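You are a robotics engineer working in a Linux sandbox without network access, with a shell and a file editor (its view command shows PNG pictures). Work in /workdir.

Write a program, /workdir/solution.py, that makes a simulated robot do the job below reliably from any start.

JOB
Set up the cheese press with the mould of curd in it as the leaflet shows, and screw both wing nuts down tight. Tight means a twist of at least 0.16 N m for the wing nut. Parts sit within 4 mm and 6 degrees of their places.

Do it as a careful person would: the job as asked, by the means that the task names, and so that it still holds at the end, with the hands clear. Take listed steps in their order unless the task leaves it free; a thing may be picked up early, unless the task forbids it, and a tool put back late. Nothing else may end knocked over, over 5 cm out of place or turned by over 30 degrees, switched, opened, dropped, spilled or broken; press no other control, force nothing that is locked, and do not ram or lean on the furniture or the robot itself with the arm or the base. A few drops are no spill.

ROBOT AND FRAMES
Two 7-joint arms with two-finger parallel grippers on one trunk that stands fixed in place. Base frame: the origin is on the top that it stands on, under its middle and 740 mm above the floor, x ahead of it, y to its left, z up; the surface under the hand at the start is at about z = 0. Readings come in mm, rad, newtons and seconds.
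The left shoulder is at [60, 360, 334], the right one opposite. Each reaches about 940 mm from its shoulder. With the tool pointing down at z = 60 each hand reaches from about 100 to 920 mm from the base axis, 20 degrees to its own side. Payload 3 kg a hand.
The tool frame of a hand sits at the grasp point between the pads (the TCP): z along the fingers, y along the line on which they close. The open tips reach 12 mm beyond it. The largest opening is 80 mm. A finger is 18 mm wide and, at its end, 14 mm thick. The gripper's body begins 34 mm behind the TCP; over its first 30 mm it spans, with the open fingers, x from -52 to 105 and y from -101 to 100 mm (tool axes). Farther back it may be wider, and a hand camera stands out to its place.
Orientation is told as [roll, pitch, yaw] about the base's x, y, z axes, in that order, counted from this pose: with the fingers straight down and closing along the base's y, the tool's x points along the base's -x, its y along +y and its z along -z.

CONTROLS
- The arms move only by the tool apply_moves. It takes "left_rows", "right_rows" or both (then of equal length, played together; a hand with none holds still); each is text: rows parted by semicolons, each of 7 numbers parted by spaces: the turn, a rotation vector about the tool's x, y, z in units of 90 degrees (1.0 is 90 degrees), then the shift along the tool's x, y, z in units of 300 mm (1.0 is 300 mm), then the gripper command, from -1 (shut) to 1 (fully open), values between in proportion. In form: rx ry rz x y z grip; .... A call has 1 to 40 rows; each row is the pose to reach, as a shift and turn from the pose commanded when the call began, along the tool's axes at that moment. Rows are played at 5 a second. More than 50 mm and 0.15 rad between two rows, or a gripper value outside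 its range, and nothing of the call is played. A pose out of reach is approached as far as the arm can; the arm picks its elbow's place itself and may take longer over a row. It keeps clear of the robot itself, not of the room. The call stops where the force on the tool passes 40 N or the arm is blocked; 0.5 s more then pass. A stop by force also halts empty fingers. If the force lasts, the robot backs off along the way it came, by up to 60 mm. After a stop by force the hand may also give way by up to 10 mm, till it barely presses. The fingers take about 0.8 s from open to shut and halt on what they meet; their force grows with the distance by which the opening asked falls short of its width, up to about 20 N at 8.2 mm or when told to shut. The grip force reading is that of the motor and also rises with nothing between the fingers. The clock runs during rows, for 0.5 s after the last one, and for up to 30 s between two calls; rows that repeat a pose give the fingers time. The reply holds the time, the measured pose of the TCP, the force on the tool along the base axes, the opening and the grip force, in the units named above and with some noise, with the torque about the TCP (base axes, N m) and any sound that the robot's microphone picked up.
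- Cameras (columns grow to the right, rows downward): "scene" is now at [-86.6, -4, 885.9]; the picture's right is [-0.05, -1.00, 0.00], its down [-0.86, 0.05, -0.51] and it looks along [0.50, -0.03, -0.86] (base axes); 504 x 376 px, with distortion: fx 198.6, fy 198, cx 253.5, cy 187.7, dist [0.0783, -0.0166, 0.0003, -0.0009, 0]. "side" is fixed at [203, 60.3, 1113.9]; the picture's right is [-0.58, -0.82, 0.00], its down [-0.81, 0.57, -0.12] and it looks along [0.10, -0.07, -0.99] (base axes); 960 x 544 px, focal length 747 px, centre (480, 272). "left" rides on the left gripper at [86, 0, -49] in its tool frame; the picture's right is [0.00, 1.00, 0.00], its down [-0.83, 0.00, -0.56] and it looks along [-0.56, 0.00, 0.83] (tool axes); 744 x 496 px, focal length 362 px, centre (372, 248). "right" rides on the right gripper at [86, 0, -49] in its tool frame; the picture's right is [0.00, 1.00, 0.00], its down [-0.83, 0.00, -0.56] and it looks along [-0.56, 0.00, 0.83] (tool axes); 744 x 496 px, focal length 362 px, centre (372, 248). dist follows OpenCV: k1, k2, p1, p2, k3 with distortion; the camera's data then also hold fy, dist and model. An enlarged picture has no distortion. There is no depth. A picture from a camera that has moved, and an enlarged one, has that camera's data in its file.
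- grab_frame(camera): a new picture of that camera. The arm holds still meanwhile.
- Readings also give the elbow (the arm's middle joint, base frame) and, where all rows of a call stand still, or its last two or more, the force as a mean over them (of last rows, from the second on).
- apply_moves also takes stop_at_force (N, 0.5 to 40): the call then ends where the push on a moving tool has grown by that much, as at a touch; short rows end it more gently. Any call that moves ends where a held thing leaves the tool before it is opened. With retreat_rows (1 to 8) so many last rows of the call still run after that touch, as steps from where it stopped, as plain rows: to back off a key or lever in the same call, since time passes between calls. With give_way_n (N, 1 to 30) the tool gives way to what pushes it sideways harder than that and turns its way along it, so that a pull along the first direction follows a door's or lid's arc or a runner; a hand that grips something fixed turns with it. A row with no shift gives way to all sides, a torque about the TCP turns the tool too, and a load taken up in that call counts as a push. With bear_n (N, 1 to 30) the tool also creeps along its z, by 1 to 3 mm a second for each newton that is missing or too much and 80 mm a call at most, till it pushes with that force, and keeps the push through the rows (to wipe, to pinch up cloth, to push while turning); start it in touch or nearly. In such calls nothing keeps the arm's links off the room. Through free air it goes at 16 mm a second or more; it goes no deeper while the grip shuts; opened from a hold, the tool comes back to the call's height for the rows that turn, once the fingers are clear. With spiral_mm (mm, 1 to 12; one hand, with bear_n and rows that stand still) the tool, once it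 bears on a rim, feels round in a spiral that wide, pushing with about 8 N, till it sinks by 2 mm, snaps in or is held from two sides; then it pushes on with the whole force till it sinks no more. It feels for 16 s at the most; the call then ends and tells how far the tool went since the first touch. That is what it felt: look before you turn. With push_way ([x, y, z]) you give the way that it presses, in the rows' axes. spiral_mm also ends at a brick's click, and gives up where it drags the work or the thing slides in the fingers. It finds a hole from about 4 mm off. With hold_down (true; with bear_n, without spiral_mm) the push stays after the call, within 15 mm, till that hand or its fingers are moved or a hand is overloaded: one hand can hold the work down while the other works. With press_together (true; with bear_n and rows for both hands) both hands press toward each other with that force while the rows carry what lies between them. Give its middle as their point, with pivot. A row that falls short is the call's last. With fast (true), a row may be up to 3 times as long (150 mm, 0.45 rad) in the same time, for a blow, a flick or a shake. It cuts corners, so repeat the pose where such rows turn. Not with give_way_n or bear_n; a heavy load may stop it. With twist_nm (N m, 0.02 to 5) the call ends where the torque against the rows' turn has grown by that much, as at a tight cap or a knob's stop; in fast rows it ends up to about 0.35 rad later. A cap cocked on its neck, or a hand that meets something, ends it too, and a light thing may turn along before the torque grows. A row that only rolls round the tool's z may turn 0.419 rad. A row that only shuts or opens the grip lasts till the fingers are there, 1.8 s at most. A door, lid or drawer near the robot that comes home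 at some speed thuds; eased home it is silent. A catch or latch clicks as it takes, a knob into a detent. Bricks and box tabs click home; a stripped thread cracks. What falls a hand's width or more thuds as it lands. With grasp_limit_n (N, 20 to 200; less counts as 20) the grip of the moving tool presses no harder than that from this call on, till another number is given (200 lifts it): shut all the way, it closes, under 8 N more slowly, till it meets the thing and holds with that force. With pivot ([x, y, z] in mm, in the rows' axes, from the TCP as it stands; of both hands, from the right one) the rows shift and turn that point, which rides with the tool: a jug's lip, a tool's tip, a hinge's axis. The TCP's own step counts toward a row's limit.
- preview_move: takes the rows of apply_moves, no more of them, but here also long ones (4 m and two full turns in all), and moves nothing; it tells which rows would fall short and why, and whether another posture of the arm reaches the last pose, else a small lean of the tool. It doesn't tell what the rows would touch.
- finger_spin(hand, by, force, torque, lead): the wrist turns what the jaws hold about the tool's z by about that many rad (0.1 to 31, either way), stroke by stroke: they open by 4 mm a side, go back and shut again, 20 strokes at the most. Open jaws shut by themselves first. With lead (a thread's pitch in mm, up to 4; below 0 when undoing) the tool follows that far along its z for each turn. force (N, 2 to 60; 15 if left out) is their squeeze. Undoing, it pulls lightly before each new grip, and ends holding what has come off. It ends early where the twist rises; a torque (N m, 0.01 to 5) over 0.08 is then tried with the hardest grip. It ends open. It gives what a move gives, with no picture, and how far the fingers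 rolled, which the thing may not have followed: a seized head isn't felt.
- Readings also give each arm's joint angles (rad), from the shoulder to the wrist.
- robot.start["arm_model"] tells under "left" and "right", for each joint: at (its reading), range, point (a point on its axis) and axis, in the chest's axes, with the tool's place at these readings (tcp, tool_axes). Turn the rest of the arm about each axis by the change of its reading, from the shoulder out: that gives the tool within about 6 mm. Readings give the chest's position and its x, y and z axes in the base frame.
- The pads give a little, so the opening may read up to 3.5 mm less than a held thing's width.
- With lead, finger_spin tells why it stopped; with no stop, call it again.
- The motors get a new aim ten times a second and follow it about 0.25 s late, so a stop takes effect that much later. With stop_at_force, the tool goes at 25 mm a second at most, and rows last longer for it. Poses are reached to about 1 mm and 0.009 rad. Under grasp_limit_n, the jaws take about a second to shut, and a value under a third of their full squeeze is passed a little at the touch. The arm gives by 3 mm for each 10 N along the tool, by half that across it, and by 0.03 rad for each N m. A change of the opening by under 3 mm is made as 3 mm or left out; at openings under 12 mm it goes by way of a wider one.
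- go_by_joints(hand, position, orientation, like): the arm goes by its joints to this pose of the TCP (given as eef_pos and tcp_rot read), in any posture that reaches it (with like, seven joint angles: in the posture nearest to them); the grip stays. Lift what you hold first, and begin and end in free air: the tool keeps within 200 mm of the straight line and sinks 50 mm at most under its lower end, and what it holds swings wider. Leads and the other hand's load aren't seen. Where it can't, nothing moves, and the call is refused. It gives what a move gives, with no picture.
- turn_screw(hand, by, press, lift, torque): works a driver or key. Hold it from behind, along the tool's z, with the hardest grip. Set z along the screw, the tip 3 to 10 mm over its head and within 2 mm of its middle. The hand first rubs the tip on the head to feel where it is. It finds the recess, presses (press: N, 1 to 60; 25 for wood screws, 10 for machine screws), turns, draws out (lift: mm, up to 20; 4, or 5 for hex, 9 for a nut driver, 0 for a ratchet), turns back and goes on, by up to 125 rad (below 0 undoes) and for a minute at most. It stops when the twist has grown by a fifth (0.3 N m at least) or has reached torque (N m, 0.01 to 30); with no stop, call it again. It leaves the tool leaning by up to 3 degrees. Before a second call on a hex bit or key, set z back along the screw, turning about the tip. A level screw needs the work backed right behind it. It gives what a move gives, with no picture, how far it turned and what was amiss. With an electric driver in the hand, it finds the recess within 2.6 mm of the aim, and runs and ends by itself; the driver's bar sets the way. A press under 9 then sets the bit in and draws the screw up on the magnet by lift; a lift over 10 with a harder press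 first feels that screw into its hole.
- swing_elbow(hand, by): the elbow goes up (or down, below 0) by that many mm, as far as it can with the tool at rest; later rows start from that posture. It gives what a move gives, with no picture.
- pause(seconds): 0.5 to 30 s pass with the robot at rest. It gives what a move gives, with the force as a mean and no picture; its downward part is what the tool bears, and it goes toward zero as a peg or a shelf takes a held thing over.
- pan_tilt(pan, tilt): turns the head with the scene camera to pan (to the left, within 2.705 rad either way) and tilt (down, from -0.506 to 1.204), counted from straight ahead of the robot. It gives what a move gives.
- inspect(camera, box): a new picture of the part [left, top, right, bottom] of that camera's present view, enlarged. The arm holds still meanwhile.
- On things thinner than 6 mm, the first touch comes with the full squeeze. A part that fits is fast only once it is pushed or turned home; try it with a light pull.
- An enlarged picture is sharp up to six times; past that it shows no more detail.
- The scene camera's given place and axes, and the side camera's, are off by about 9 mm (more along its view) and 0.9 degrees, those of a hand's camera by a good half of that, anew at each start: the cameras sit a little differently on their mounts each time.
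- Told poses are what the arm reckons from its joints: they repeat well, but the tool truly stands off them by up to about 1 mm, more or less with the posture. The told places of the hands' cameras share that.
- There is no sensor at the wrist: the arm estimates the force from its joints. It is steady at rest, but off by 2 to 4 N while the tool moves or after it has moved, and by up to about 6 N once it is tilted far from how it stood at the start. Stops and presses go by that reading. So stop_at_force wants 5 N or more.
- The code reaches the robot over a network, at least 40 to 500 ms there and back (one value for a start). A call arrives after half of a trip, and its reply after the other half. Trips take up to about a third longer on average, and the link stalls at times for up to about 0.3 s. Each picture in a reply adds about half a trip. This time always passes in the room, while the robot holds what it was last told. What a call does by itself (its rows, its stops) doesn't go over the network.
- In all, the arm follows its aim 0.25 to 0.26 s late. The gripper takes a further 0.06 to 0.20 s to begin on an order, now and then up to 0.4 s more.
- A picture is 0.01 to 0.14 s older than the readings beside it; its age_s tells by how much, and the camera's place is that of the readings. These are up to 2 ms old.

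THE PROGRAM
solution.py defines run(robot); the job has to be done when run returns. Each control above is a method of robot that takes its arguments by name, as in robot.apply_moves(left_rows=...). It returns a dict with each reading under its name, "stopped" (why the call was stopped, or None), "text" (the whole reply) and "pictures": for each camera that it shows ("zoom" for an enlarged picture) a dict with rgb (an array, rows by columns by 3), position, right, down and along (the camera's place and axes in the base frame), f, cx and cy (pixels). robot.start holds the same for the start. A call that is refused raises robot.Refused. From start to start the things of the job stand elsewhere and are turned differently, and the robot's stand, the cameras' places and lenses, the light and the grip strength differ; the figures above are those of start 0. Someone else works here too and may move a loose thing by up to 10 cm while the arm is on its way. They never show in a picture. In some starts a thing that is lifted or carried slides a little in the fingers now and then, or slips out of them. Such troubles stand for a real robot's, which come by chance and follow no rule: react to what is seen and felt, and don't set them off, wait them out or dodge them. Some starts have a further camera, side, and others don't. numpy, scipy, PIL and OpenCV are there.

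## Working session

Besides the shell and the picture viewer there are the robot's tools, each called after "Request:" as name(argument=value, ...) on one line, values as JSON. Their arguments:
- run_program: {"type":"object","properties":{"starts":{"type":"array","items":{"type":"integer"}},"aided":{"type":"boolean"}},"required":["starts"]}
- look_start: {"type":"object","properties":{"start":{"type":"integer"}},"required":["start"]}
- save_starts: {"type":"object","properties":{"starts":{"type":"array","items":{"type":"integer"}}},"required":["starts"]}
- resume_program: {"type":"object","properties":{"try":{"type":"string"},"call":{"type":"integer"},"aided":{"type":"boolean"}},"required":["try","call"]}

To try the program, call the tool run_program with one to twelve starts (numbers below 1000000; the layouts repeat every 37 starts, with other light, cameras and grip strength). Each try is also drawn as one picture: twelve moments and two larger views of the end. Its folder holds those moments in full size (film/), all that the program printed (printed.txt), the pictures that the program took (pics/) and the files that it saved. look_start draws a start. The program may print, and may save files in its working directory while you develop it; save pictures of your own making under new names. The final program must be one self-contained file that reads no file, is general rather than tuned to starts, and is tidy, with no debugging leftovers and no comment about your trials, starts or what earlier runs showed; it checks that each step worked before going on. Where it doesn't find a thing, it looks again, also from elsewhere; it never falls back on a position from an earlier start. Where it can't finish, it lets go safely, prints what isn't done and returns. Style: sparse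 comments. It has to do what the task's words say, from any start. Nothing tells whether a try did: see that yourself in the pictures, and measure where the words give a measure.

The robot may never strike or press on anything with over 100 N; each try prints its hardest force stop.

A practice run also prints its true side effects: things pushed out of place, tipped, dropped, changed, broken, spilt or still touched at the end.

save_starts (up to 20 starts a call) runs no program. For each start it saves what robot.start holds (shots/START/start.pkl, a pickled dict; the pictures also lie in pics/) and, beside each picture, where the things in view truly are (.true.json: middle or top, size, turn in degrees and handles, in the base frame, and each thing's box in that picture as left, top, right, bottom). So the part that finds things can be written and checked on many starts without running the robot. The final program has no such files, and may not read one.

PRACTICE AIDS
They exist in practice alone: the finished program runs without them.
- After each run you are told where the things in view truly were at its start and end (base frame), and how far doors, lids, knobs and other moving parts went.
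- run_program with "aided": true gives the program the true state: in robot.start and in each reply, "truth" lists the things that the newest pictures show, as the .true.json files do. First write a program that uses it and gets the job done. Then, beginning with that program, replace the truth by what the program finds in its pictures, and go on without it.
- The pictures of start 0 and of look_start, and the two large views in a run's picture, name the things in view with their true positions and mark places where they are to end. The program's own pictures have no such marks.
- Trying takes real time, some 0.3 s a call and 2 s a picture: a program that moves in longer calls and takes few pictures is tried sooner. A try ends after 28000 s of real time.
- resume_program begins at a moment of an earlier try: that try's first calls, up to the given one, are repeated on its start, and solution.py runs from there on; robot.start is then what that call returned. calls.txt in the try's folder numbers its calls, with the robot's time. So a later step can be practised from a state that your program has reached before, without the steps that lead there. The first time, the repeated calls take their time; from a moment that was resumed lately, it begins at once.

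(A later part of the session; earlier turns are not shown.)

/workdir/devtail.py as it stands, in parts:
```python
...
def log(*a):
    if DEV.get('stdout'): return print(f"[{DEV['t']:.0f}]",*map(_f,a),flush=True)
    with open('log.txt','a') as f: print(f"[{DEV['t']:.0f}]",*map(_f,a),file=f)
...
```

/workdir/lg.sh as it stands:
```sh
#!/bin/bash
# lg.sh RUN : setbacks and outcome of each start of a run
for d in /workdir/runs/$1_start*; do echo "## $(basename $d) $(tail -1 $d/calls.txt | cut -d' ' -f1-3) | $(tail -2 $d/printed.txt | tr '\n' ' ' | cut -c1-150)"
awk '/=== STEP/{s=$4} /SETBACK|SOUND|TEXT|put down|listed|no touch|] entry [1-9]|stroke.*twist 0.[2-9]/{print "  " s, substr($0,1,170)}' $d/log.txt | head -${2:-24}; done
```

Request:
run_program(starts=[105,107,108,109,110,164,141,140])

```text
start 105: the program ran to its end; ended at 1974 s after 1132 calls; force stops 0; side effects: none; picture: runs/048_start105/film.png
truly, at the start (base frame, mm): cheese press frame middle [311.0, 126.0, 135.0], turned -89.0 degrees; whey dish middle [202.0, 479.0, 22.0], turned -22.0 degrees; drain plate middle [452.0, 412.0, 23.0], turned -89.0 degrees; mould of curd middle [550.0, -158.0, 51.0], turned 16.0 degrees; round follower middle [197.0, -149.0, 22.0], turned 25.0 degrees; pusher block middle [513.0, -283.0, 40.0], turned 127.0 degrees; wooden press bar middle [371.0, 295.0, 31.0], turned 1.0 degrees; metal top bar middle [374.0, -41.0, 26.0], turned 1.0 degrees; thick washer middle [256.0, -234.0, 24.0], turned -89.0 degrees; thick washer middle [362.0, -233.0, 24.0], turned -89.0 degrees; pressure spring middle [182.0, 266.0, 16.0], turned 46.0 degrees; thick washer middle [309.0, -234.0, 24.0], turned -89.0 degrees; thick washer middle [415.0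, -233.0, 24.0], turned -89.0 degrees; pressure spring middle [365.0, 530.0, 28.0], turned -130.0 degrees; wing nut middle [409.0, 514.0, 24.0], turned -89.0 degrees; wing nut middle [477.0, 531.0, 22.0], turned 106.0 degrees
truly, at the end (base frame, mm): cheese press frame middle [310.0, 126.0, 135.0], turned -89.0 degrees; whey dish middle [310.0, 126.0, 55.0], turned -169.0 degrees; drain plate middle [310.0, 127.0, 59.0], turned -164.0 degrees; mould of curd middle [309.0, 127.0, 98.0], turned -14.0 degrees; round follower middle [309.0, 127.0, 125.0], turned -34.0 degrees; pusher block middle [309.0, 126.0, 148.0], turned -120.0 degrees; wooden press bar middle [311.0, 126.0, 185.0], turned -90.0 degrees; metal top bar middle [310.0, 126.0, 237.0], turned 90.0 degrees; thick washer middle [309.0, 222.0, 244.0], turned -92.0 degrees; thick washer middle [311.0, 31.0, 197.0], turned -75.0 degrees; pressure spring middle [312.0, 31.0, 217.0], turned 42.0 degrees; thick washer middle [311.0, 31.0, 244.0], turned -11.0 degrees; thick washer middle [310.0, 221.0, 197.0], turned -148.0 degrees; pressure spring middle [309.0, 221.0, 217.0], turned -173.0 degrees; wing nut middle [309.0, 221.0, 262.0], turned -97.0 degrees; wing nut middle [311.0, 31.0, 262.0], turned 106.0 degrees
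The press is set up and tight.

start 107: the program ran to its end; ended at 1681 s after 1164 calls; force stops 0; side effects: none; picture: runs/048_start107/film.png
truly, at the start (base frame, mm): cheese press frame middle [318.0, -10.0, 135.0], turned -90.0 degrees; whey dish middle [211.0, 395.0, 22.0], turned -108.0 degrees; drain plate middle [462.0, 275.0, 23.0], turned -90.0 degrees; mould of curd middle [549.0, -273.0, 52.0], turned 178.0 degrees; round follower middle [177.0, -223.0, 14.0], turned 77.0 degrees; pusher block middle [512.0, -425.0, 40.0], turned -19.0 degrees; wooden press bar middle [380.0, 158.0, 31.0], turned 0.0 degrees; metal top bar middle [380.0, -178.0, 26.0], turned 0.0 degrees; thick washer middle [260.0, -370.0, 24.0], turned -90.0 degrees; thick washer middle [366.0, -370.0, 24.0], turned -90.0 degrees; pressure spring middle [162.0, 280.0, 16.0], turned 103.0 degrees; thick washer middle [313.0, -370.0, 24.0], turned -90.0 degrees; thick washer middle [419.0, -370.0, 24.0], turned -90.0 degrees; pressure spring middle [325.0, 380.0, 28.0], turned -90.0 degrees; wing nut middle [420.0, 377.0, 24.0], turned -90.0 degrees; wing nut middle [490.0, 377.0, 24.0], turned -90.0 degrees
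truly, at the end (base frame, mm): cheese press frame middle [318.0, -10.0, 135.0], turned -90.0 degrees; whey dish middle [318.0, -11.0, 55.0], turned -89.0 degrees; drain plate middle [317.0, -10.0, 59.0], turned -106.0 degrees; mould of curd middle [318.0, -9.0, 98.0], turned 148.0 degrees; round follower middle [318.0, -10.0, 125.0], turned 2.0 degrees; pusher block middle [318.0, -11.0, 148.0], turned 8.0 degrees; wooden press bar middle [319.0, -9.0, 185.0], turned -90.0 degrees; metal top bar middle [319.0, -10.0, 237.0], turned 90.0 degrees; thick washer middle [319.0, -106.0, 244.0], turned -150.0 degrees; thick washer middle [318.0, -105.0, 197.0], turned -134.0 degrees; pressure spring middle [318.0, -104.0, 217.0], turned 72.0 degrees; thick washer middle [319.0, 85.0, 244.0], turned -167.0 degrees; thick washer middle [319.0, 85.0, 197.0], turned -120.0 degrees; pressure spring middle [318.0, 85.0, 217.0], turned 166.0 degrees; wing nut middle [318.0, 85.0, 262.0], turned -90.0 degrees; wing nut middle [318.0, -105.0, 262.0], turned -61.0 degrees
The press is set up and tight.

start 108: the program ran to its end; ended at 1797 s after 1188 calls; force stops 0; side effects: none; picture: runs/048_start108/film.png
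truly, at the start (base frame, mm): cheese press frame middle [318.0, -60.0, 135.0], turned -90.0 degrees; whey dish middle [305.0, 225.0, 24.0], turned -90.0 degrees; drain plate middle [462.0, 225.0, 23.0], turned -90.0 degrees; mould of curd middle [472.0, -325.0, 55.0], turned -90.0 degrees; round follower middle [285.0, -320.0, 26.0], turned -90.0 degrees; pusher block middle [574.0, -490.0, 20.0], turned 85.0 degrees; wooden press bar middle [380.0, 108.0, 31.0], turned 0.0 degrees; metal top bar middle [380.0, -228.0, 26.0], turned 0.0 degrees; thick washer middle [260.0, -420.0, 24.0], turned -90.0 degrees; thick washer middle [366.0, -420.0, 24.0], turned -90.0 degrees; pressure spring middle [165.0, 239.0, 16.0], turned 75.0 degrees; thick washer middle [313.0, -420.0, 24.0], turned -90.0 degrees; thick washer middle [419.0, -420.0, 24.0], turned -90.0 degrees; pressure spring middle [466.0, 343.0, 28.0], turned -4.0 degrees; wing nut middle [381.0, 368.0, 10.0], turned 14.0 degrees; wing nut middle [307.0, 367.0, 13.0], turned -2.0 degrees
truly, at the end (base frame, mm): cheese press frame middle [318.0, -60.0, 135.0], turned -90.0 degrees; whey dish middle [317.0, -61.0, 55.0], turned -134.0 degrees; drain plate middle [317.0, -61.0, 59.0], turned 164.0 degrees; mould of curd middle [316.0, -60.0, 98.0], turned -29.0 degrees; round follower middle [316.0, -61.0, 125.0], turned 60.0 degrees; pusher block middle [316.0, -60.0, 148.0], turned 106.0 degrees; wooden press bar middle [319.0, -60.0, 185.0], turned -90.0 degrees; metal top bar middle [319.0, -61.0, 237.0], turned 90.0 degrees; thick washer middle [318.0, -155.0, 244.0], turned -106.0 degrees; thick washer middle [319.0, -156.0, 197.0], turned -134.0 degrees; pressure spring middle [318.0, -155.0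, 217.0], turned 112.0 degrees; thick washer middle [319.0, 35.0, 244.0], turned 134.0 degrees; thick washer middle [319.0, 35.0, 197.0], turned -100.0 degrees; pressure spring middle [319.0, 35.0, 217.0], turned -64.0 degrees; wing nut middle [318.0, -155.0, 262.0], turned 135.0 degrees; wing nut middle [318.0, 35.0, 262.0], turned 105.0 degrees
The press is set up and tight.

start 109: the program ran to its end; ended at 1651 s after 1115 calls; force stops 0; side effects: none; picture: runs/048_start109/film.png
truly, at the start (base frame, mm): cheese press frame middle [318.0, 40.0, 135.0], turned -90.0 degrees; whey dish middle [305.0, 325.0, 24.0], turned -90.0 degrees; drain plate middle [462.0, 325.0, 23.0], turned -90.0 degrees; mould of curd middle [534.0, -253.0, 55.0], turned -2.0 degrees; round follower middle [171.0, -205.0, 14.0], turned -109.0 degrees; pusher block middle [531.0, -377.0, 40.0], turned -128.0 degrees; wooden press bar middle [380.0, 208.0, 31.0], turned 0.0 degrees; metal top bar middle [380.0, -128.0, 26.0], turned 0.0 degrees; thick washer middle [260.0, -320.0, 24.0], turned -90.0 degrees; thick washer middle [366.0, -320.0, 24.0], turned -90.0 degrees; pressure spring middle [198.0, 141.0, 16.0], turned -18.0 degrees; thick washer middle [313.0, -320.0, 24.0], turned -90.0 degrees; thick washer middle [419.0, -320.0, 24.0], turned -90.0 degrees; pressure spring middle [368.0, 439.0, 28.0], turned 11.0 degrees; wing nut middle [420.0, 427.0, 24.0], turned -90.0 degrees; wing nut middle [490.0, 427.0, 24.0], turned -90.0 degrees
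truly, at the end (base frame, mm): cheese press frame middle [318.0, 40.0, 135.0], turned -90.0 degrees; whey dish middle [318.0, 39.0, 55.0], turned 150.0 degrees; drain plate middle [318.0, 41.0, 59.0], turned -105.0 degrees; mould of curd middle [318.0, 40.0, 98.0], turned 28.0 degrees; round follower middle [317.0, 41.0, 125.0], turned -169.0 degrees; pusher block middle [317.0, 42.0, 148.0], turned -93.0 degrees; wooden press bar middle [317.0, 41.0, 185.0], turned -90.0 degrees; metal top bar middle [318.0, 41.0, 237.0], turned -90.0 degrees; thick washer middle [318.0, -54.0, 244.0], turned 47.0 degrees; thick washer middle [318.0, -55.0, 197.0], turned -139.0 degrees; pressure spring middle [318.0, 136.0, 217.0], turned -42.0 degrees; thick washer middle [318.0, 136.0, 244.0], turned 15.0 degrees; thick washer middle [318.0, 136.0, 197.0], turned -134.0 degrees; pressure spring middle [318.0, -54.0, 217.0], turned -49.0 degrees; wing nut middle [318.0, -55.0, 262.0], turned 135.0 degrees; wing nut middle [318.0, 135.0, 262.0], turned -80.0 degrees
The press is set up and tight.

start 110: the program ran to its end; ended at 1889 s after 1115 calls; force stops 0; side effects: none; picture: runs/048_start110/film.png
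truly, at the start (base frame, mm): cheese press frame middle [318.0, -160.0, 135.0], turned -90.0 degrees; whey dish middle [205.0, 210.0, 21.0], turned -153.0 degrees; drain plate middle [462.0, 125.0, 23.0], turned -90.0 degrees; mould of curd middle [472.0, -425.0, 55.0], turned -90.0 degrees; round follower middle [285.0, -420.0, 26.0], turned -90.0 degrees; pusher block middle [523.0, -547.0, 40.0], turned -165.0 degrees; wooden press bar middle [380.0, 8.0, 31.0], turned 0.0 degrees; metal top bar middle [380.0, -328.0, 26.0], turned 0.0 degrees; thick washer middle [260.0, -520.0, 24.0], turned -90.0 degrees; thick washer middle [366.0, -520.0, 24.0], turned -90.0 degrees; pressure spring middle [202.0, -40.0, 16.0], turned 147.0 degrees; thick washer middle [313.0, -520.0, 24.0], turned -90.0 degrees; thick washer middle [419.0, -520.0, 24.0], turned -90.0 degrees; pressure spring middle [371.0, 250.0, 28.0], turned -58.0 degrees; wing nut middle [420.0, 227.0, 24.0], turned -90.0 degrees; wing nut middle [500.0, 260.0, 22.0], turned 178.0 degrees
truly, at the end (base frame, mm): cheese press frame middle [319.0, -159.0, 135.0], turned -91.0 degrees; whey dish middle [319.0, -159.0, 55.0], turned -79.0 degrees; drain plate middle [319.0, -159.0, 59.0], turned -1.0 degrees; mould of curd middle [319.0, -159.0, 98.0], turned -106.0 degrees; round follower middle [318.0, -159.0, 125.0], turned 44.0 degrees; pusher block middle [319.0, -159.0, 148.0], turned -164.0 degrees; wooden press bar middle [320.0, -159.0, 185.0], turned 89.0 degrees; metal top bar middle [319.0, -160.0, 237.0], turned 89.0 degrees; thick washer middle [319.0, -255.0, 244.0], turned -106.0 degrees; thick washer middle [318.0, -254.0, 197.0], turned -76.0 degrees; pressure spring middle [321.0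, -65.0, 217.0], turned -169.0 degrees; thick washer middle [321.0, -64.0, 244.0], turned -60.0 degrees; thick washer middle [320.0, -64.0, 197.0], turned -32.0 degrees; pressure spring middle [319.0, -254.0, 217.0], turned 77.0 degrees; wing nut middle [320.0, -64.0, 262.0], turned -73.0 degrees; wing nut middle [318.0, -254.0, 262.0], turned 110.0 degrees
The press is set up and tight.

start 164: the program ran to its end; ended at 1984 s after 1158 calls; force stops 0; side effects: none; picture: runs/048_start164/film.png
truly, at the start (base frame, mm): cheese press frame middle [318.0, 40.0, 135.0], turned -90.0 degrees; whey dish middle [305.0, 325.0, 24.0], turned -90.0 degrees; drain plate middle [462.0, 325.0, 23.0], turned -90.0 degrees; mould of curd middle [472.0, -225.0, 55.0], turned -90.0 degrees; round follower middle [212.0, -218.0, 23.0], turned -76.0 degrees; pusher block middle [312.0, -413.0, 20.0], turned 1.0 degrees; wooden press bar middle [380.0, 208.0, 31.0], turned 0.0 degrees; metal top bar middle [380.0, -128.0, 26.0], turned 0.0 degrees; thick washer middle [260.0, -320.0, 24.0], turned -90.0 degrees; thick washer middle [366.0, -320.0, 24.0], turned -90.0 degrees; pressure spring middle [177.0, 415.0, 16.0], turned 126.0 degrees; thick washer middle [313.0, -320.0, 24.0], turned -90.0 degrees; thick washer middle [419.0, -320.0, 24.0], turned -90.0 degrees; pressure spring middle [325.0, 430.0, 28.0], turned -90.0 degrees; wing nut middle [409.0, 470.0, 11.0], turned -54.0 degrees; wing nut middle [485.0, 449.0, 22.0], turned 95.0 degrees
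truly, at the end (base frame, mm): cheese press frame middle [318.0, 40.0, 135.0], turned -90.0 degrees; whey dish middle [317.0, 39.0, 55.0], turned 150.0 degrees; drain plate middle [317.0, 40.0, 59.0], turned 150.0 degrees; mould of curd middle [318.0, 41.0, 98.0], turned -75.0 degrees; round follower middle [316.0, 41.0, 125.0], turned -134.0 degrees; pusher block middle [316.0, 41.0, 148.0], turned -178.0 degrees; wooden press bar middle [318.0, 40.0, 185.0], turned -90.0 degrees; metal top bar middle [318.0, 40.0, 237.0], turned 90.0 degrees; thick washer middle [318.0, -55.0, 244.0], turned -30.0 degrees; thick washer middle [318.0, -55.0, 197.0], turned -135.0 degrees; pressure spring middle [318.0, -54.0, 217.0], turned 103.0 degrees; thick washer middle [318.0, 135.0, 244.0], turned 15.0 degrees; thick washer middle [318.0, 135.0, 197.0], turned -101.0 degrees; pressure spring middle [318.0, 135.0, 217.0], turned -131.0 degrees; wing nut middle [318.0, -55.0, 262.0], turned 102.0 degrees; wing nut middle [318.0, 135.0, 262.0], turned -105.0 degrees
The press is set up and tight.

start 141: the program ran to its end; ended at 2064 s after 1315 calls; force stops 0; side effects: none; picture: runs/048_start141/film.png
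truly, at the start (base frame, mm): cheese press frame middle [318.0, -60.0, 135.0], turned -90.0 degrees; whey dish middle [305.0, 225.0, 24.0], turned -90.0 degrees; drain plate middle [462.0, 225.0, 23.0], turned -90.0 degrees; mould of curd middle [472.0, -325.0, 55.0], turned -90.0 degrees; round follower middle [302.0, -330.0, 26.0], turned -116.0 degrees; pusher block middle [384.0, -479.0, 40.0], turned 135.0 degrees; wooden press bar middle [380.0, 108.0, 31.0], turned 0.0 degrees; metal top bar middle [380.0, -228.0, 26.0], turned 0.0 degrees; thick washer middle [260.0, -420.0, 24.0], turned -90.0 degrees; thick washer middle [366.0, -420.0, 24.0], turned -90.0 degrees; pressure spring middle [172.0, 332.0, 16.0], turned 148.0 degrees; thick washer middle [313.0, -420.0, 24.0], turned -90.0 degrees; thick washer middle [419.0, -420.0, 24.0], turned -90.0 degrees; pressure spring middle [306.0, 339.0, 28.0], turned 125.0 degrees; wing nut middle [398.0, 371.0, 11.0], turned -90.0 degrees; wing nut middle [511.0, 355.0, 22.0], turned -57.0 degrees
truly, at the end (base frame, mm): cheese press frame middle [318.0, -59.0, 135.0], turned -90.0 degrees; whey dish middle [318.0, -59.0, 55.0], turned -133.0 degrees; drain plate middle [319.0, -59.0, 59.0], turned -30.0 degrees; mould of curd middle [319.0, -60.0, 98.0], turned -75.0 degrees; round follower middle [318.0, -59.0, 125.0], turned -72.0 degrees; pusher block middle [318.0, -58.0, 148.0], turned 171.0 degrees; wooden press bar middle [319.0, -59.0, 185.0], turned -90.0 degrees; metal top bar middle [319.0, -59.0, 237.0], turned 90.0 degrees; thick washer middle [319.0, -155.0, 244.0], turned -98.0 degrees; thick washer middle [318.0, -155.0, 197.0], turned -90.0 degrees; pressure spring middle [319.0,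 -154.0, 217.0], turned 135.0 degrees; thick washer middle [319.0, 35.0, 244.0], turned 135.0 degrees; thick washer middle [319.0, 36.0, 197.0], turned -87.0 degrees; pressure spring middle [319.0, 36.0, 217.0], turned 81.0 degrees; wing nut middle [318.0, -154.0, 262.0], turned 105.0 degrees; wing nut middle [318.0, 36.0, 262.0], turned 4.0 degrees
The press is set up and tight.

start 140: the program ran to its end; ended at 1826 s after 1373 calls; force stops 0; side effects: none; picture: runs/048_start140/film.png
truly, at the start (base frame, mm): cheese press frame middle [318.0, 40.0, 135.0], turned -90.0 degrees; whey dish middle [305.0, 325.0, 24.0], turned -90.0 degrees; drain plate middle [462.0, 325.0, 23.0], turned -90.0 degrees; mould of curd middle [524.0, -236.0, 55.0], turned 158.0 degrees; round follower middle [210.0, -235.0, 23.0], turned -110.0 degrees; pusher block middle [473.0, -367.0, 40.0], turned -63.0 degrees; wooden press bar middle [380.0, 208.0, 31.0], turned 0.0 degrees; metal top bar middle [380.0, -128.0, 26.0], turned 0.0 degrees; thick washer middle [260.0, -320.0, 24.0], turned -90.0 degrees; thick washer middle [366.0, -320.0, 24.0], turned -90.0 degrees; pressure spring middle [166.0, 398.0, 16.0], turned 59.0 degrees; thick washer middle [313.0, -320.0, 24.0], turned -90.0 degrees; thick washer middle [419.0, -320.0, 24.0], turned -90.0 degrees; pressure spring middle [306.0, 449.0, 28.0], turned -116.0 degrees; wing nut middle [420.0, 427.0, 24.0], turned -90.0 degrees; wing nut middle [490.0, 427.0, 24.0], turned -90.0 degrees
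truly, at the end (base frame, mm): cheese press frame middle [319.0, 40.0, 135.0], turned -90.0 degrees; whey dish middle [319.0, 40.0, 55.0], turned 148.0 degrees; drain plate middle [318.0, 40.0, 59.0], turned -136.0 degrees; mould of curd middle [318.0, 40.0, 98.0], turned 172.0 degrees; round follower middle [318.0, 40.0, 125.0], turned -171.0 degrees; pusher block middle [318.0, 40.0, 148.0], turned -28.0 degrees; wooden press bar middle [319.0, 41.0, 185.0], turned -90.0 degrees; metal top bar middle [319.0, 41.0, 237.0], turned 90.0 degrees; thick washer middle [318.0, -55.0, 244.0], turned 45.0 degrees; thick washer middle [318.0, -54.0, 197.0], turned -135.0 degrees; pressure spring middle [318.0, -54.0, 217.0], turned 17.0 degrees; thick washer middle [319.0, 135.0, 244.0], turned -152.0 degrees; thick washer middle [320.0, 135.0, 197.0], turned -121.0 degrees; pressure spring middle [319.0, 135.0, 217.0], turned -144.0 degrees; wing nut middle [319.0, 135.0, 262.0], turned -83.0 degrees; wing nut middle [318.0, -55.0, 262.0], turned -75.0 degrees
Stopped: a wing nut turns on without getting tight.
Not done: tighten a wing nut.
```

```bash
cd /workdir; ./lg.sh 048 30 | cut -c1-150; grep -n "=== STEP 1[5-7]\|stroke\|step \|SETBACK" runs/048_start140/log.txt | awk -F: '$1>0' | tail -70 | cut -c1-110
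```

```text
## 048_start105 1125 1974.2 s | The press is set up and tight. 
  9 [773] SETBACK the way to the spring isn't free
  9 [779] SETBACK the way to the spring isn't free
  9 [779] SETBACK no arm can take the spring where it lies
  9 [855] listed [('metal bar', [374.0, -41.0, 26.0]), ('washer', [309.0, -234.0, 23.0]), ('washer', [256.0, -235.0, 23.0]), ('spring', [182.0, 266.0,
  9 [882] SETBACK the way to the spring isn't free
  9 [886] SETBACK the way to the spring isn't free
  14 [1248] put down wing nut [369.35 486.83  21.43] [ 0.12  0.99 -0.  ]
  14 [1274] SETBACK the way to the wing nut isn't free
  14 [1339] put down wing nut [449.57 407.92  21.5 ] [-0.  1. -0.]
  14 [1398] put down wing nut [288.9  486.46  24.15] [-0.11  0.37  0.92]
  15 [1703] stroke 0.08 wound 31.60 twist 0.24
  15 [1710] stroke 0.08 wound 31.68 twist 0.34
  16 [1934] stroke 0.08 wound 31.52 twist 0.31
  17 [1967] stroke 0.32 wound 32.00 twist 0.58
## 048_start107 1160 1681.2 s | The press is set up and tight. 
  4 [357] SETBACK the pusher has moved
  5 [479] entry 1 [0.32 0.5  0.  ] -13.75 False
  9 [678]   TEXT ["right hand out of reach, approached as far as the arm can: row 4 (row 4: the arm would meet the robot's body; short by 7.0 mm and 0
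  9 [678] SETBACK the right arm stopped: it fell short
  9 [691]   TEXT ["right hand out of reach, approached as far as the arm can: row 6 (row 6: the arm would meet the robot's body; short by 3.0 mm and 0
  9 [691] SETBACK the right arm stopped: it fell short
  9 [707]   TEXT ["right hand out of reach, approached as far as the arm can: row 5 (row 5: the arm would meet the robot's body; short by 6.0 mm and 0
  9 [707] SETBACK the right arm stopped: it fell short
  9 [731]   TEXT ["left hand out of reach, approached as far as the arm can: row 33 (row 33: the arm would meet the robot's body; short by 11.0 mm and
  9 [733]   TEXT ["left hand out of reach, approached as far as the arm can: row 10 (row 10: the arm would meet the robot's body; short by 3.0 mm and 
  9 [737]   TEXT ["left hand out of reach, approached as far as the arm can: row 6 (row 6: the arm would meet the robot's body; short by 3.0 mm and 0.
  9 [738]   TEXT ["left hand out of reach, approached as far as the arm can: row 3 (row 3: the arm would meet the robot's body; short by 4.0 mm and 0.
  9 [738] SETBACK the left arm doesn't get to where it should
  9 [753]   TEXT ["left hand out of reach, approached as far as the arm can: row 1 (row 1: the arm would meet the robot's body; short by 5.0 mm and 0.
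  9 [759]   TEXT ["left hand out of reach, approached as far as the arm can: row 2 (row 2: the arm would meet the robot's body; short by 4.0 mm and 0.
  9 [759] SETBACK the left arm stopped: it fell short
  9 [786]   TEXT ["right hand out of reach, approached as far as the arm can: row 6 (row 6: the arm would meet the robot's body; short by 7.0 mm and 0
  9 [786] SETBACK the right arm stopped: it fell short
  12 [1035] entry 1 [0.54 0.84 0.  ] -0.62 True
  12 [1040] entry 2 [-0.46  0.89  0.  ] -7.64 False
  15 [1418] stroke 0.16 wound 31.52 twist 0.21
  15 [1424] stroke 0.08 wound 31.60 twist 0.22
  15 [1431] stroke 0.08 wound 31.68 twist 0.37
  16 [1626] stroke 1.60 wound 31.52 twist 0.20
  16 [1633] stroke 0.08 wound 31.60 twist 0.21
  16 [1639] stroke 0.08 wound 31.68 twist 0.24
## 048_start108 1185 1797.3 s | The press is set up and tight. 
  0 [84] SETBACK the part slipped out of the fingers
  0 [96] SETBACK the whey dish isn't at its seat
  0 [139] listed [('mould', [471.0, -326.0, 55.0]), ('whey dish', [304.0, 225.0, 24.0]), ('drain plate', [462.0, 224.0, 23.0]), ('follower', [284.0, -
  9 [715] SETBACK the spring has moved
  13 [982] put down wing nut [419.13 238.5   24.15] [0.01 0.39 0.92]
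  14 [1067] SETBACK the way to the wing nut isn't free
  14 [1120] put down wing nut [419.03 238.74  22.26] [-0.33  0.94 -0.  ]
  14 [1149] SETBACK the wing nut has moved
  14 [1184] SETBACK the wing nut has moved
  14 [1247] put down wing nut [ 478.98 -120.21   21.5 ] [-0.05  1.    0.  ]
  14 [1306] put down wing nut [ 478.57 -340.84   24.15] [0.11 0.37 0.92]
  15 [1559] stroke 0.88 wound 31.60 twist 0.20
  15 [1565] stroke 0.08 wound 31.68 twist 0.32
  17 [1792] stroke 0.32 wound 32.00 twist 0.61
## 048_start109 1115 1651.4 s | The press is set up and tight. 
  4 [393] listed [('wooden bar', [379.0, 208.0, 31.0]), ('metal bar', [379.0, -128.0, 26.0]), ('pusher', [530.0, -376.0, 40.0]), ('washer', [418.0, -3
  9 [757] entry 1 [0.86 1.35 0.  ] -8.31 False
  13 [952] SETBACK the part slipped out of the fingers
  13 [962] SETBACK the wing nut isn't at its seat
  13 [1001] listed [('wing nut', [376.0, 351.0, 24.0]), ('wing nut', [489.0, 427.0, 24.0])]
  15 [1380] stroke 0.08 wound 31.76 twist 0.62
  16 [1616] stroke 1.20 wound 31.44 twist 0.29
  17 [1643] stroke 0.32 wound 32.08 twist 0.57
## 048_start110 1115 1888.9 s | The press is set up and tight. 
  3 [340] SETBACK the follower can't be put in as it is held
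  3 [355] put down follower [ 460.38 -440.28   26.  ] [ 0. -0.  1.]
  11 [991] SETBACK the way to the washer isn't free
  14 [1225] put down wing nut [420.08 140.24  21.41] [-0.14  0.99 -0.  ]
  14 [1289] put down wing nut [400.52  79.81  24.15] [-0.11  0.38  0.92]
  15 [1599] stroke 0.08 wound 31.44 twist 0.27
  16 [1845] stroke 0.08 wound 31.52 twist 0.26
  16 [1853] stroke 0.08 wound 31.60 twist 0.31
  17 [1882] stroke 0.32 wound 31.76 twist 0.28
## 048_start140 1373 1826.2 s | Stopped: a wing nut turns on without getting tight. Not done: tighten a wing nut. 
  15 [1228] stroke 0.08 wound 31.60 twist 0.24
  15 [1234] stroke 0.08 wound 31.68 twist 0.67
  16 [1420] stroke 1.92 wound 16.66 twist 0.20
## 048_start141 1314 2064.2 s | The press is set up and tight. 
  0 [97] SETBACK the part slipped out of the fingers
  0 [110] SETBACK the whey dish isn't at its seat
  0 [158] listed [('mould', [472.0, -325.0, 55.0]), ('whey dish', [304.0, 226.0, 24.0]), ('drain plate', [462.0, 225.0, 23.0]), ('follower', [302.0, -
  8 [776] entry 1 [0.86 1.35 0.  ] 1.85 True
  8 [780] entry 2 [-0.73  1.42  0.  ] 1.83 True
  8 [785] entry 3 [-1.6   0.08  0.  ] -7.93 False
  13 [1066] SETBACK the wing nut isn't held as it should be
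  14 [1165] put down wing nut [479.56 180.6   21.43] [ 0.27  0.96 -0.  ]
  14 [1220] put down wing nut [339.08 280.49  24.15] [0.11 0.38 0.92]
  15 [1526] stroke 0.40 wound 31.76 twist 0.79
  16 [2017] stroke 0.08 wound 31.92 twist 0.91
  17 [2056] stroke 0.08 wound 32.08 twist 0.54
## 048_start164 1154 1984.2 s | The press is set up and tight. 
  9 [708] SETBACK the left arm doesn't get to where it should
  9 [719]   TEXT ["left hand out of reach, approached as far as the arm can: row 5 (row 5: the arm would meet the robot's body; short by 4.0 mm and 0.
  9 [719] SETBACK the left arm stopped: it fell short
  9 [727]   TEXT ["left hand out of reach, approached as far as the arm can: row 2 (row 2: the arm would meet the robot's body; short by 5.0 mm and 0.
  9 [735]   TEXT ["left hand out of reach, approached as far as the arm can: row 6 (row 6: the arm would meet the robot's body; short by 4.0 mm and 0.
  9 [735] SETBACK the left arm stopped: it fell short
  13 [1049] put down wing nut [419.73 339.95  21.45] [ 0.29  0.96 -0.  ]
  13 [1070] SETBACK the wing nut has moved
  13 [1121] put down wing nut [479.73 300.05  24.15] [-0.11  0.38  0.92]
  13 [1170] put down wing nut [479.56 380.24  24.15] [0. 0. 1.]
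  14 [1252] SETBACK the wing nut has moved
  14 [1290] SETBACK the way to the wing nut isn't free
  14 [1342] put down wing nut [439.15 340.37  22.42] [0.34 0.94 0.  ]
  14 [1398] put down wing nut [479.79 280.11  24.15] [0.11 0.37 0.92]
  15 [1690] stroke 1.12 wound 31.60 twist 0.22
  15 [1698] stroke 0.08 wound 31.68 twist 0.20
  15 [1705] stroke 0.08 wound 31.76 twist 0.29
  16 [1931] stroke 0.16 wound 31.52 twist 0.21
  16 [1946] stroke 0.08 wound 31.68 twist 0.40
  17 [1978] stroke 0.32 wound 32.08 twist 0.66
511:[1635]    step 1.69 0.19 27.40 0.2
512:[1638]    step 1.93 0.14 27.40 0.5
513:[1639]    step 2.01 0.15 27.40 0.4
514:[1640]    step 2.09 0.24 27.40 0.3
515:[1641] stroke 0.64 wound 25.06 twist 0.03
516:[1647]    step 2.25 0.17 27.00 0.1
517:[1648]    step 2.33 0.21 27.00 0.0
518:[1649] stroke 0.24 wound 25.30 twist 0.10
519:[1655]    step 2.49 0.23 27.00 0.0
520:[1656] stroke 0.16 wound 25.46 twist 0.02
521:[1662]    step 2.65 0.12 27.00 0.7
522:[1665]    step 2.89 0.32 27.00 0.6
523:[1666] stroke 0.40 wound 25.86 twist 0.01
524:[1672]    step 3.05 0.22 27.00 0.4
525:[1673] stroke 0.16 wound 26.02 twist 0.05
526:[1679]    step 3.21 0.20 27.40 0.5
527:[1680]    step 3.29 0.27 27.40 0.9
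528:[1681] stroke 0.24 wound 26.26 twist 0.03
529:[1686]    step 3.37 0.26 27.40 0.4
530:[1687] stroke 0.08 wound 26.34 twist 0.17
531:[1692]    step 3.45 0.27 27.40 0.7
532:[1693] stroke 0.08 wound 26.42 twist 0.02
533:[1699]    step 3.61 0.13 27.00 0.4
534:[1700]    step 3.69 0.21 27.00 0.7
535:[1701] stroke 0.24 wound 26.66 twist 0.03
536:[1708]    step 0.63 0.22 27.40 0.4
537:[1709] stroke 0.08 wound 26.74 twist 0.04
538:[1715]    step 0.79 0.11 27.40 1.0
539:[1717]    step 0.95 0.15 27.40 0.0
540:[1718]    step 1.03 0.16 27.40 1.1
541:[1720]    step 1.19 0.13 27.40 0.8
542:[1722]    step 1.35 0.12 27.40 0.7
543:[1725]    step 1.59 0.18 27.40 0.2
544:[1726]    step 1.67 0.26 27.40 0.9
545:[1727] stroke 1.04 wound 27.78 twist 0.02
546:[1733]    step 1.83 0.17 27.40 0.8
547:[1734]    step 1.91 0.11 27.40 0.7
548:[1736]    step 2.07 0.11 27.40 0.5
549:[1738]    step 2.23 0.14 27.40 0.5
550:[1739]    step 2.31 0.21 27.40 0.5
551:[1740] stroke 0.64 wound 28.42 twist 0.04
552:[1746]    step 2.47 0.15 26.60 0.0
553:[1749]    step 2.71 0.21 27.00 1.1
554:[1751] stroke 0.40 wound 28.82 twist 0.03
555:[1756]    step 2.87 0.15 27.00 0.4
556:[1757]    step 2.95 0.38 27.00 0.9
557:[1758] stroke 0.24 wound 29.06 twist 0.03
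558:[1764]    step 3.11 0.14 27.00 1.2
559:[1765]    step 3.19 0.14 27.00 1.0
560:[1770]    step 3.59 0.27 27.00 0.8
561:[1771] stroke 0.64 wound 29.70 twist 0.03
562:[1778]    step 0.53 0.24 27.00 0.9
563:[1779] stroke 0.08 wound 29.78 twist 0.04
564:[1784]    step 0.61 0.17 27.40 0.3
565:[1786]    step 0.77 0.30 27.40 0.7
566:[1787] stroke 0.24 wound 30.02 twist 0.02
567:[1793]    step 0.93 0.17 27.40 0.8
568:[1794]    step 1.01 0.26 27.40 0.9
569:[1795] stroke 0.24 wound 30.26 twist 0.05
570:[1800]    step 1.09 0.11 27.40 0.0
571:[1801]    step 1.17 0.17 27.40 0.3
572:[1802]    step 1.25 0.17 27.40 0.3
573:[1804]    step 1.33 0.15 27.00 0.1
574:[1806]    step 1.49 0.21 27.00 0.7
575:[1807] stroke 0.48 wound 30.74 twist 0.01
576:[1813]    step 1.65 0.20 27.00 0.1
577:[1814]    step 1.73 0.16 27.00 0.4
578:[1817]    step 1.97 0.20 27.00 0.3
579:[1818]    step 2.05 0.22 27.40 1.0
580:[1819] stroke 0.56 wound 31.30 twist 0.11
```

```bash
cd /workdir; sed -n '/=== STEP 15/,$p' runs/048_start140/log.txt | cut -c1-130 | head -150 | awk '{printf "%s ; ", $0} NR%3==0{print ""}'
```

```text
[955] === STEP 15 wing nut ; [955]   route left 3 1.10 direct 1.00 ; [963]   s161 press 0.46/726 [ 0.27  0.   -0.   -0.   -0.   -0.11] ; 
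[966]   s162 nut 0.53/156 0.47 [-95.09  -0.02 244.55] ; [978] stroke 0.99 wound 5.29 twist 0.02 ; [990] stroke 3.14 wound 8.43 twist 0.04 ; 
[999] stroke 3.14 wound 11.57 twist 0.03 ; [1009] stroke 3.14 wound 14.71 twist 0.02 ; [1018] stroke 3.14 wound 17.86 twist 0.01 ; 
[1030] stroke 3.14 wound 21.00 twist -0.02 ; [1040]    step 4.24 0.13 27.40 0.4 ; [1042] stroke 3.16 wound 24.16 twist 0.03 ; 
[1049]    step 1.34 0.24 27.40 0.7 ; [1050] stroke 0.16 wound 24.32 twist 0.05 ; [1057]    step 1.58 0.28 27.40 0.0 ; 
[1058] stroke 0.24 wound 24.56 twist 0.00 ; [1063]    step 1.66 0.30 27.40 0.9 ; [1064] stroke 0.08 wound 24.64 twist 0.02 ; 
[1070]    step 1.74 0.13 27.00 0.0 ; [1074]    step 2.06 0.19 27.00 0.5 ; [1075]    step 2.14 0.24 27.00 0.8 ; 
[1076] stroke 0.48 wound 25.12 twist 0.05 ; [1083]    step 2.38 0.18 27.00 0.6 ; [1085]    step 2.54 0.18 27.00 0.3 ; 
[1086]    step 2.62 0.17 27.00 0.9 ; [1091]    step 3.02 0.19 27.00 0.1 ; [1092]    step 3.10 0.14 27.00 0.6 ; 
[1093]    step 3.18 0.22 27.00 0.5 ; [1094] stroke 1.04 wound 26.16 twist 0.14 ; [1100]    step 3.34 0.19 27.00 1.0 ; 
[1107]    step 3.90 0.16 27.00 0.8 ; [1110]    step 4.14 0.24 27.00 0.2 ; [1111] stroke 0.96 wound 27.12 twist 0.04 ; 
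[1117]    step 1.08 0.12 27.40 0.4 ; [1118]    step 1.16 0.36 27.40 0.7 ; [1120] stroke 0.16 wound 27.28 twist 0.02 ; 
[1125]    step 1.32 0.32 27.40 0.6 ; [1126] stroke 0.16 wound 27.44 twist 0.03 ; [1131]    step 1.40 0.24 27.40 0.1 ; 
[1132] stroke 0.08 wound 27.52 twist -0.01 ; [1138]    step 1.48 0.11 27.00 0.5 ; [1139]    step 1.56 0.12 27.00 0.1 ; 
[1145]    step 2.04 0.25 27.00 0.3 ; [1146] stroke 0.64 wound 28.16 twist 0.03 ; [1151]    step 2.12 0.19 27.00 0.8 ; 
[1155]    step 2.44 0.16 27.00 0.9 ; [1156]    step 2.52 0.17 27.00 0.0 ; [1161]    step 2.92 0.06 27.00 1.6 ; 
[1167]    step 3.40 0.15 27.00 0.7 ; [1168]    step 3.48 0.13 27.00 0.8 ; [1169]    step 3.56 0.35 27.00 0.4 ; 
[1170] stroke 1.52 wound 29.68 twist 0.04 ; [1176]    step 0.50 0.23 27.00 0.3 ; [1178] stroke 0.08 wound 29.76 twist 0.00 ; 
[1185]    step 0.74 0.20 27.40 0.6 ; [1186]    step 0.82 0.14 27.40 0.5 ; [1187]    step 0.90 0.23 27.40 0.3 ; 
[1188] stroke 0.40 wound 30.16 twist 0.00 ; [1196]    step 1.22 0.12 27.40 1.2 ; [1199]    step 1.46 0.19 27.40 0.6 ; 
[1201]    step 1.62 0.26 27.40 0.7 ; [1202] stroke 0.72 wound 30.88 twist 0.01 ; [1207]    step 1.70 0.17 27.40 0.6 ; 
[1209]    step 1.86 0.24 27.40 0.9 ; [1210] stroke 0.24 wound 31.12 twist 0.04 ; [1218]    step 2.10 0.19 27.40 1.5 ; 
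[1219]    step 2.18 0.12 27.70 0.8 ; [1221]    step 2.26 0.21 25.80 6.5 ; [1222] stroke 0.40 wound 31.52 twist 0.11 ; 
[1226]    step 2.34 0.44 27.40 3.0 ; [1228] stroke 0.08 wound 31.60 twist 0.24 ; [1233]    step 2.42 0.52 25.50 6.5 ; 
[1234] stroke 0.08 wound 31.68 twist 0.67 ; [1237] === STEP 16 wing nut ; [1241]   s163 press 0.47/496 [-0.52 -0.43 -0.    0.   -0.   -0.1 ] ; 
[1244]   s164 nut 0.49/156 0.43 [ 94.91  -0.92 243.88] ; [1256] stroke 0.97 wound 5.27 twist 0.01 ; [1266] stroke 3.14 wound 8.42 twist 0.11 ; 
[1272]    step 1.24 0.31 27.00 0.3 ; [1273] stroke 0.08 wound 8.50 twist 0.08 ; [1278]    step 1.32 0.16 27.00 0.6 ; 
[1279]    step 1.40 0.45 27.00 0.4 ; [1280] stroke 0.16 wound 8.66 twist 0.03 ; [1285]    step 1.48 0.21 27.00 0.7 ; 
[1286] stroke 0.08 wound 8.74 twist 0.04 ; [1293]    step 1.72 0.12 27.00 0.3 ; [1294]    step 1.80 0.14 27.40 0.5 ; 
[1297]    step 2.04 0.15 27.40 1.3 ; [1299]    step 2.20 0.18 27.00 1.0 ; [1300]    step 2.28 0.13 27.40 0.3 ; 
[1305]    step 2.68 0.15 27.40 0.0 ; [1309]    step 3.00 0.19 27.40 0.5 ; [1310]    step 3.08 0.12 27.40 0.6 ; 
[1317]    step 3.64 0.29 27.40 0.4 ; [1318] stroke 2.16 wound 10.90 twist 0.07 ; [1328]    step 0.82 0.11 27.40 0.8 ; 
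[1329]    step 0.90 0.13 27.40 0.7 ; [1330]    step 0.98 0.15 27.40 0.4 ; [1331]    step 1.06 0.11 27.40 0.3 ; 
[1333]    step 1.22 0.11 27.40 0.8 ; [1334]    step 1.30 0.11 27.40 0.8 ; [1336]    step 1.46 0.18 27.40 0.9 ; 
[1337]    step 1.54 0.22 27.40 0.7 ; [1338] stroke 1.04 wound 11.94 twist 0.02 ; [1343]    step 1.62 0.12 27.40 0.5 ; 
[1344]    step 1.70 0.13 27.40 0.6 ; [1347]    step 1.94 0.11 27.40 0.6 ; [1348]    step 2.02 0.16 27.40 0.0 ; 
[1350]    step 2.18 0.18 27.40 0.2 ; [1351]    step 2.26 0.17 27.40 0.5 ; [1352]    step 2.34 0.17 27.40 0.6 ; 
[1353]    step 2.42 0.19 27.40 0.7 ; [1354]    step 2.50 0.28 27.40 0.0 ; [1355] stroke 0.96 wound 12.90 twist 0.04 ; 
[1361]    step 2.66 0.11 27.70 1.7 ; [1363]    step 2.82 0.15 27.70 1.0 ; [1364]    step 2.90 0.13 27.40 0.7 ; 
[1365]    step 2.98 0.23 27.70 0.5 ; [1366] stroke 0.48 wound 13.38 twist 0.00 ; [1374]    step 3.30 0.15 27.70 0.7 ; 
[1379]    step 3.62 0.13 27.40 0.0 ; [1381]    step 3.78 0.20 27.40 0.6 ; [1382]    step 3.86 0.11 27.40 0.4 ; 
[1386]    step 4.18 0.19 27.40 0.4 ; [1388]    step 4.34 0.16 27.40 0.7 ; [1390] stroke 1.36 wound 14.74 twist 0.04 ; 
[1397]    step 1.36 0.20 27.40 0.8 ; [1401]    step 1.68 0.19 27.40 0.9 ; [1404]    step 1.92 0.14 27.40 0.3 ; 
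[1405]    step 2.00 0.16 27.40 0.3 ; [1406]    step 2.08 0.11 27.40 0.2 ; [1407]    step 2.16 0.19 27.40 0.8 ; 
[1408]    step 2.24 0.11 27.40 1.1 ; [1409]    step 2.32 0.12 27.40 0.5 ; [1410]    step 2.40 0.15 27.40 0.4 ; 
[1411]    step 2.48 0.12 27.40 1.0 ; [1415]    step 2.80 0.20 27.40 1.2 ; [1416]    step 2.88 0.13 27.40 0.0 ; 
[1417]    step 2.96 0.11 27.40 0.3 ; [1419]    step 3.12 0.37 27.40 0.2 ; [1420] stroke 1.92 wound 16.66 twist 0.20 ; 
[1425]    step 3.20 0.11 27.70 0.6 ; [1430]    step 3.52 0.18 27.00 0.2 ; [1431]    step 3.60 0.22 27.00 0.1 ; 
[1432] stroke 0.48 wound 17.14 twist 0.01 ; [1438]    step 0.53 0.15 27.00 0.4 ; [1440]    step 0.69 0.25 27.00 1.0 ; 
[1442] stroke 0.24 wound 17.38 twist 0.04 ; [1446]    step 0.77 0.11 27.40 1.2 ; [1450]    step 1.09 0.31 27.40 0.1 ; 
```

```bash
cd /workdir; cat > /tmp/tw.py <<'E'
import glob,re,sys,numpy as np
for f in sorted(glob.glob('/workdir/runs/04[3-9]_*/log.txt')+glob.glob('/workdir/runs/05*/log.txt')):
    last=None; out=[]; false=[]; gf=[]; st=0; n=0
    for l in open(f):
        w=l.split()
        if '=== STEP' in l:
            st=int(w[3])
            if st>15: out.append('|')
        elif len(w)>5 and w[1]=='step':
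            last=list(map(float,w[2:6])); gf.append(last[3])
        elif len(w)>6 and w[1]=='stroke':
            wound,tw=float(w[4]),float(w[6]); n+=1
            if wound>31.2 and (tw>.1 or last and last[3]>2): out.append(f"{wound:.1f}:{tw:.2f}/{last[3] if last else 0:.1f}")
            elif tw>.08: false.append(f'{wound:.0f}:{tw:.2f}/{last[3] if last else 0:.1f}')
            last=None
    if n: print(f.split('/')[-2][-7:],n,' '.join(out),' F',false)
E
python3 /tmp/tw.py
```

```text
tart120 21 31.7:0.30/10.9 | 32.0:0.09/2.2 32.2:0.86/24.7 | 32.0:0.48/15.3  F ['8:0.10/0.0']
tart124 30 31.5:0.20/2.3 31.6:0.25/3.2 31.7:0.32/3.1 | | 32.0:0.56/18.2  F ['31:0.09/1.8', '31:0.12/2.7', '31:0.18/2.7', '31:0.19/3.8', '31:0.26/4.1', '31:0.31/3.5']
tart125 22 31.6:0.20/2.8 31.7:0.62/7.7 | 31.4:0.14/2.2 31.5:0.27/5.4 | 32.0:0.65/19.7  F ['27:0.10/1.6']
tart126 43 31.4:0.23/5.1 31.5:0.20/9.0 31.7:0.32/11.1 | 31.4:0.15/4.6 31.5:0.22/2.3 31.6:0.27/7.5 31.7:0.34/13.2 | 32.0:0.60/15.5  F ['16:0.13/0.0', '20:0.14/0.5', '25:0.10/0.8']
tart128 28 31.5:0.22/5.4 31.6:0.25/7.4 31.7:0.34/12.2 | 31.4:0.14/2.1 31.5:0.15/7.6 31.6:-0.03/2.1 31.7:0.25/14.3 31.8:2.40/26.7 | 32.0:0.61/16.6  F ['15:0.09/0.0']
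start84 29 31.4:0.16/1.4 31.6:0.24/8.2 31.8:1.96/19.1 | 31.7:0.39/13.6 | 32.1:0.63/18.0  F ['8:0.14/0.0']
start92 25 31.5:0.15/2.7 31.6:0.15/5.3 31.7:0.38/2.8 | 31.4:0.17/5.2 31.5:-0.03/2.9 31.7:1.20/35.0 | 32.0:1.18/36.0  F ['8:0.21/0.0', '21:0.20/0.1', '12:0.11/0.0']
start93 22 31.7:0.75/20.2 | 31.7:0.38/12.8 | 32.0:0.63/18.1  F ['27:0.11/1.6']
start94 27 31.4:0.11/2.3 31.4:0.19/3.4 31.5:0.14/2.5 31.6:0.13/5.5 31.8:0.81/20.3 | 31.5:0.21/5.3 31.6:0.18/5.7 31.7:0.31/10.2 | 32.1:0.69/19.1  F []
start95 24 31.4:0.19/4.6 31.4:0.09/2.5 31.7:0.36/11.8 | 31.5:0.19/6.0 31.8:0.71/19.9 | 32.0:0.64/17.2  F []
start96 21 31.6:0.26/6.6 31.7:0.20/5.8 31.8:0.28/9.5 | 31.8:0.41/8.4 | 32.1:0.60/16.9  F []
tart100 21 31.7:0.46/11.9 | 31.7:0.44/13.5 | 32.0:0.57/15.6  F []
tart101 53 33.5:0.16/2.5 33.6:0.25/6.1 33.7:0.21/6.6 33.8:1.06/30.1 | 31.6:0.23/8.2 31.6:0.17/6.8 31.7:0.91/31.1 | 34.1:1.09/32.9  F ['27:0.11/0.9', '11:0.24/0.0', '13:0.09/0.0', '15:0.16/0.7', '17:0.14/0.7', '25:0.11/0.5', '25:0.09/1.2']
tart102 30 31.5:0.20/2.4 31.7:0.28/9.2 | 31.4:0.21/4.7 31.5:0.16/6.9 31.6:0.25/8.3 31.7:0.27/8.3 | 32.0:0.65/17.0  F []
start97 36 31.4:0.11/2.1 31.5:0.17/6.1 31.8:0.62/17.8 | 31.5:0.27/5.9 | 32.1:0.44/16.9  F ['24:0.09/0.6', '31:0.10/0.9']
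start98 25 31.4:0.18/2.3 31.5:0.33/6.8 | 31.5:0.21/7.2 31.6:0.21/8.2 31.7:0.27/11.5 | 31.8:0.23/2.3 31.9:0.71/24.9  F []
start99 22 31.7:0.68/21.3 | 32.9:0.16/6.6 33.0:0.32/2.2 | 32.0:0.69/14.9  F []
tart105 23 31.4:0.16/5.3 31.5:0.17/6.4 31.6:0.24/8.0 31.7:0.34/10.9 | 31.4:0.19/2.7 31.5:0.31/5.7 | 32.0:0.58/17.6  F []
tart107 35 31.5:0.21/7.0 31.6:0.22/2.3 31.7:0.37/8.0 | 31.5:0.20/7.7 31.6:0.21/7.7 31.7:0.24/2.6 31.8:1.46/12.5 | 32.0:1.15/35.4  F ['31:0.09/1.4']
tart108 23 31.6:0.20/8.6 31.7:0.32/11.8 | 31.7:0.07/2.1 31.8:1.72/16.0 | 32.0:0.61/15.8  F []
tart109 34 31.8:0.62/18.9 | 31.4:0.29/7.1 | 32.1:0.57/18.1  F ['25:0.09/0.4', '26:0.09/0.2']
tart110 25 31.4:0.12/2.7 31.4:0.27/6.6 | 31.4:0.07/3.4 31.4:0.13/6.3 31.5:0.26/6.8 31.6:0.31/7.5 | 31.8:0.28/7.2  F []
tart140 77 31.5:0.11/6.5 31.6:0.24/3.0 31.7:0.67/6.5 | 31.3:0.11/1.0  F ['26:0.14/0.5', '8:0.11/0.0', '17:0.20/0.2', '22:0.15/0.8', '23:0.15/0.5', '23:0.11/0.8', '25:0.10/0.0', '26:0.17/0.4']
tart141 73 31.3:0.13/3.3 31.4:0.13/2.3 31.8:0.79/18.0 | 31.9:0.91/24.6 | 32.1:0.54/17.9  F ['24:0.10/0.5', '24:0.11/0.4', '24:0.15/0.6', '24:0.11/0.9']
tart164 27 31.6:0.22/1.4 31.7:0.20/8.0 31.8:0.29/12.3 | 31.4:0.15/4.7 31.5:0.21/2.4 31.6:0.19/7.1 31.7:0.40/13.6 | 32.1:0.66/19.5  F []
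```

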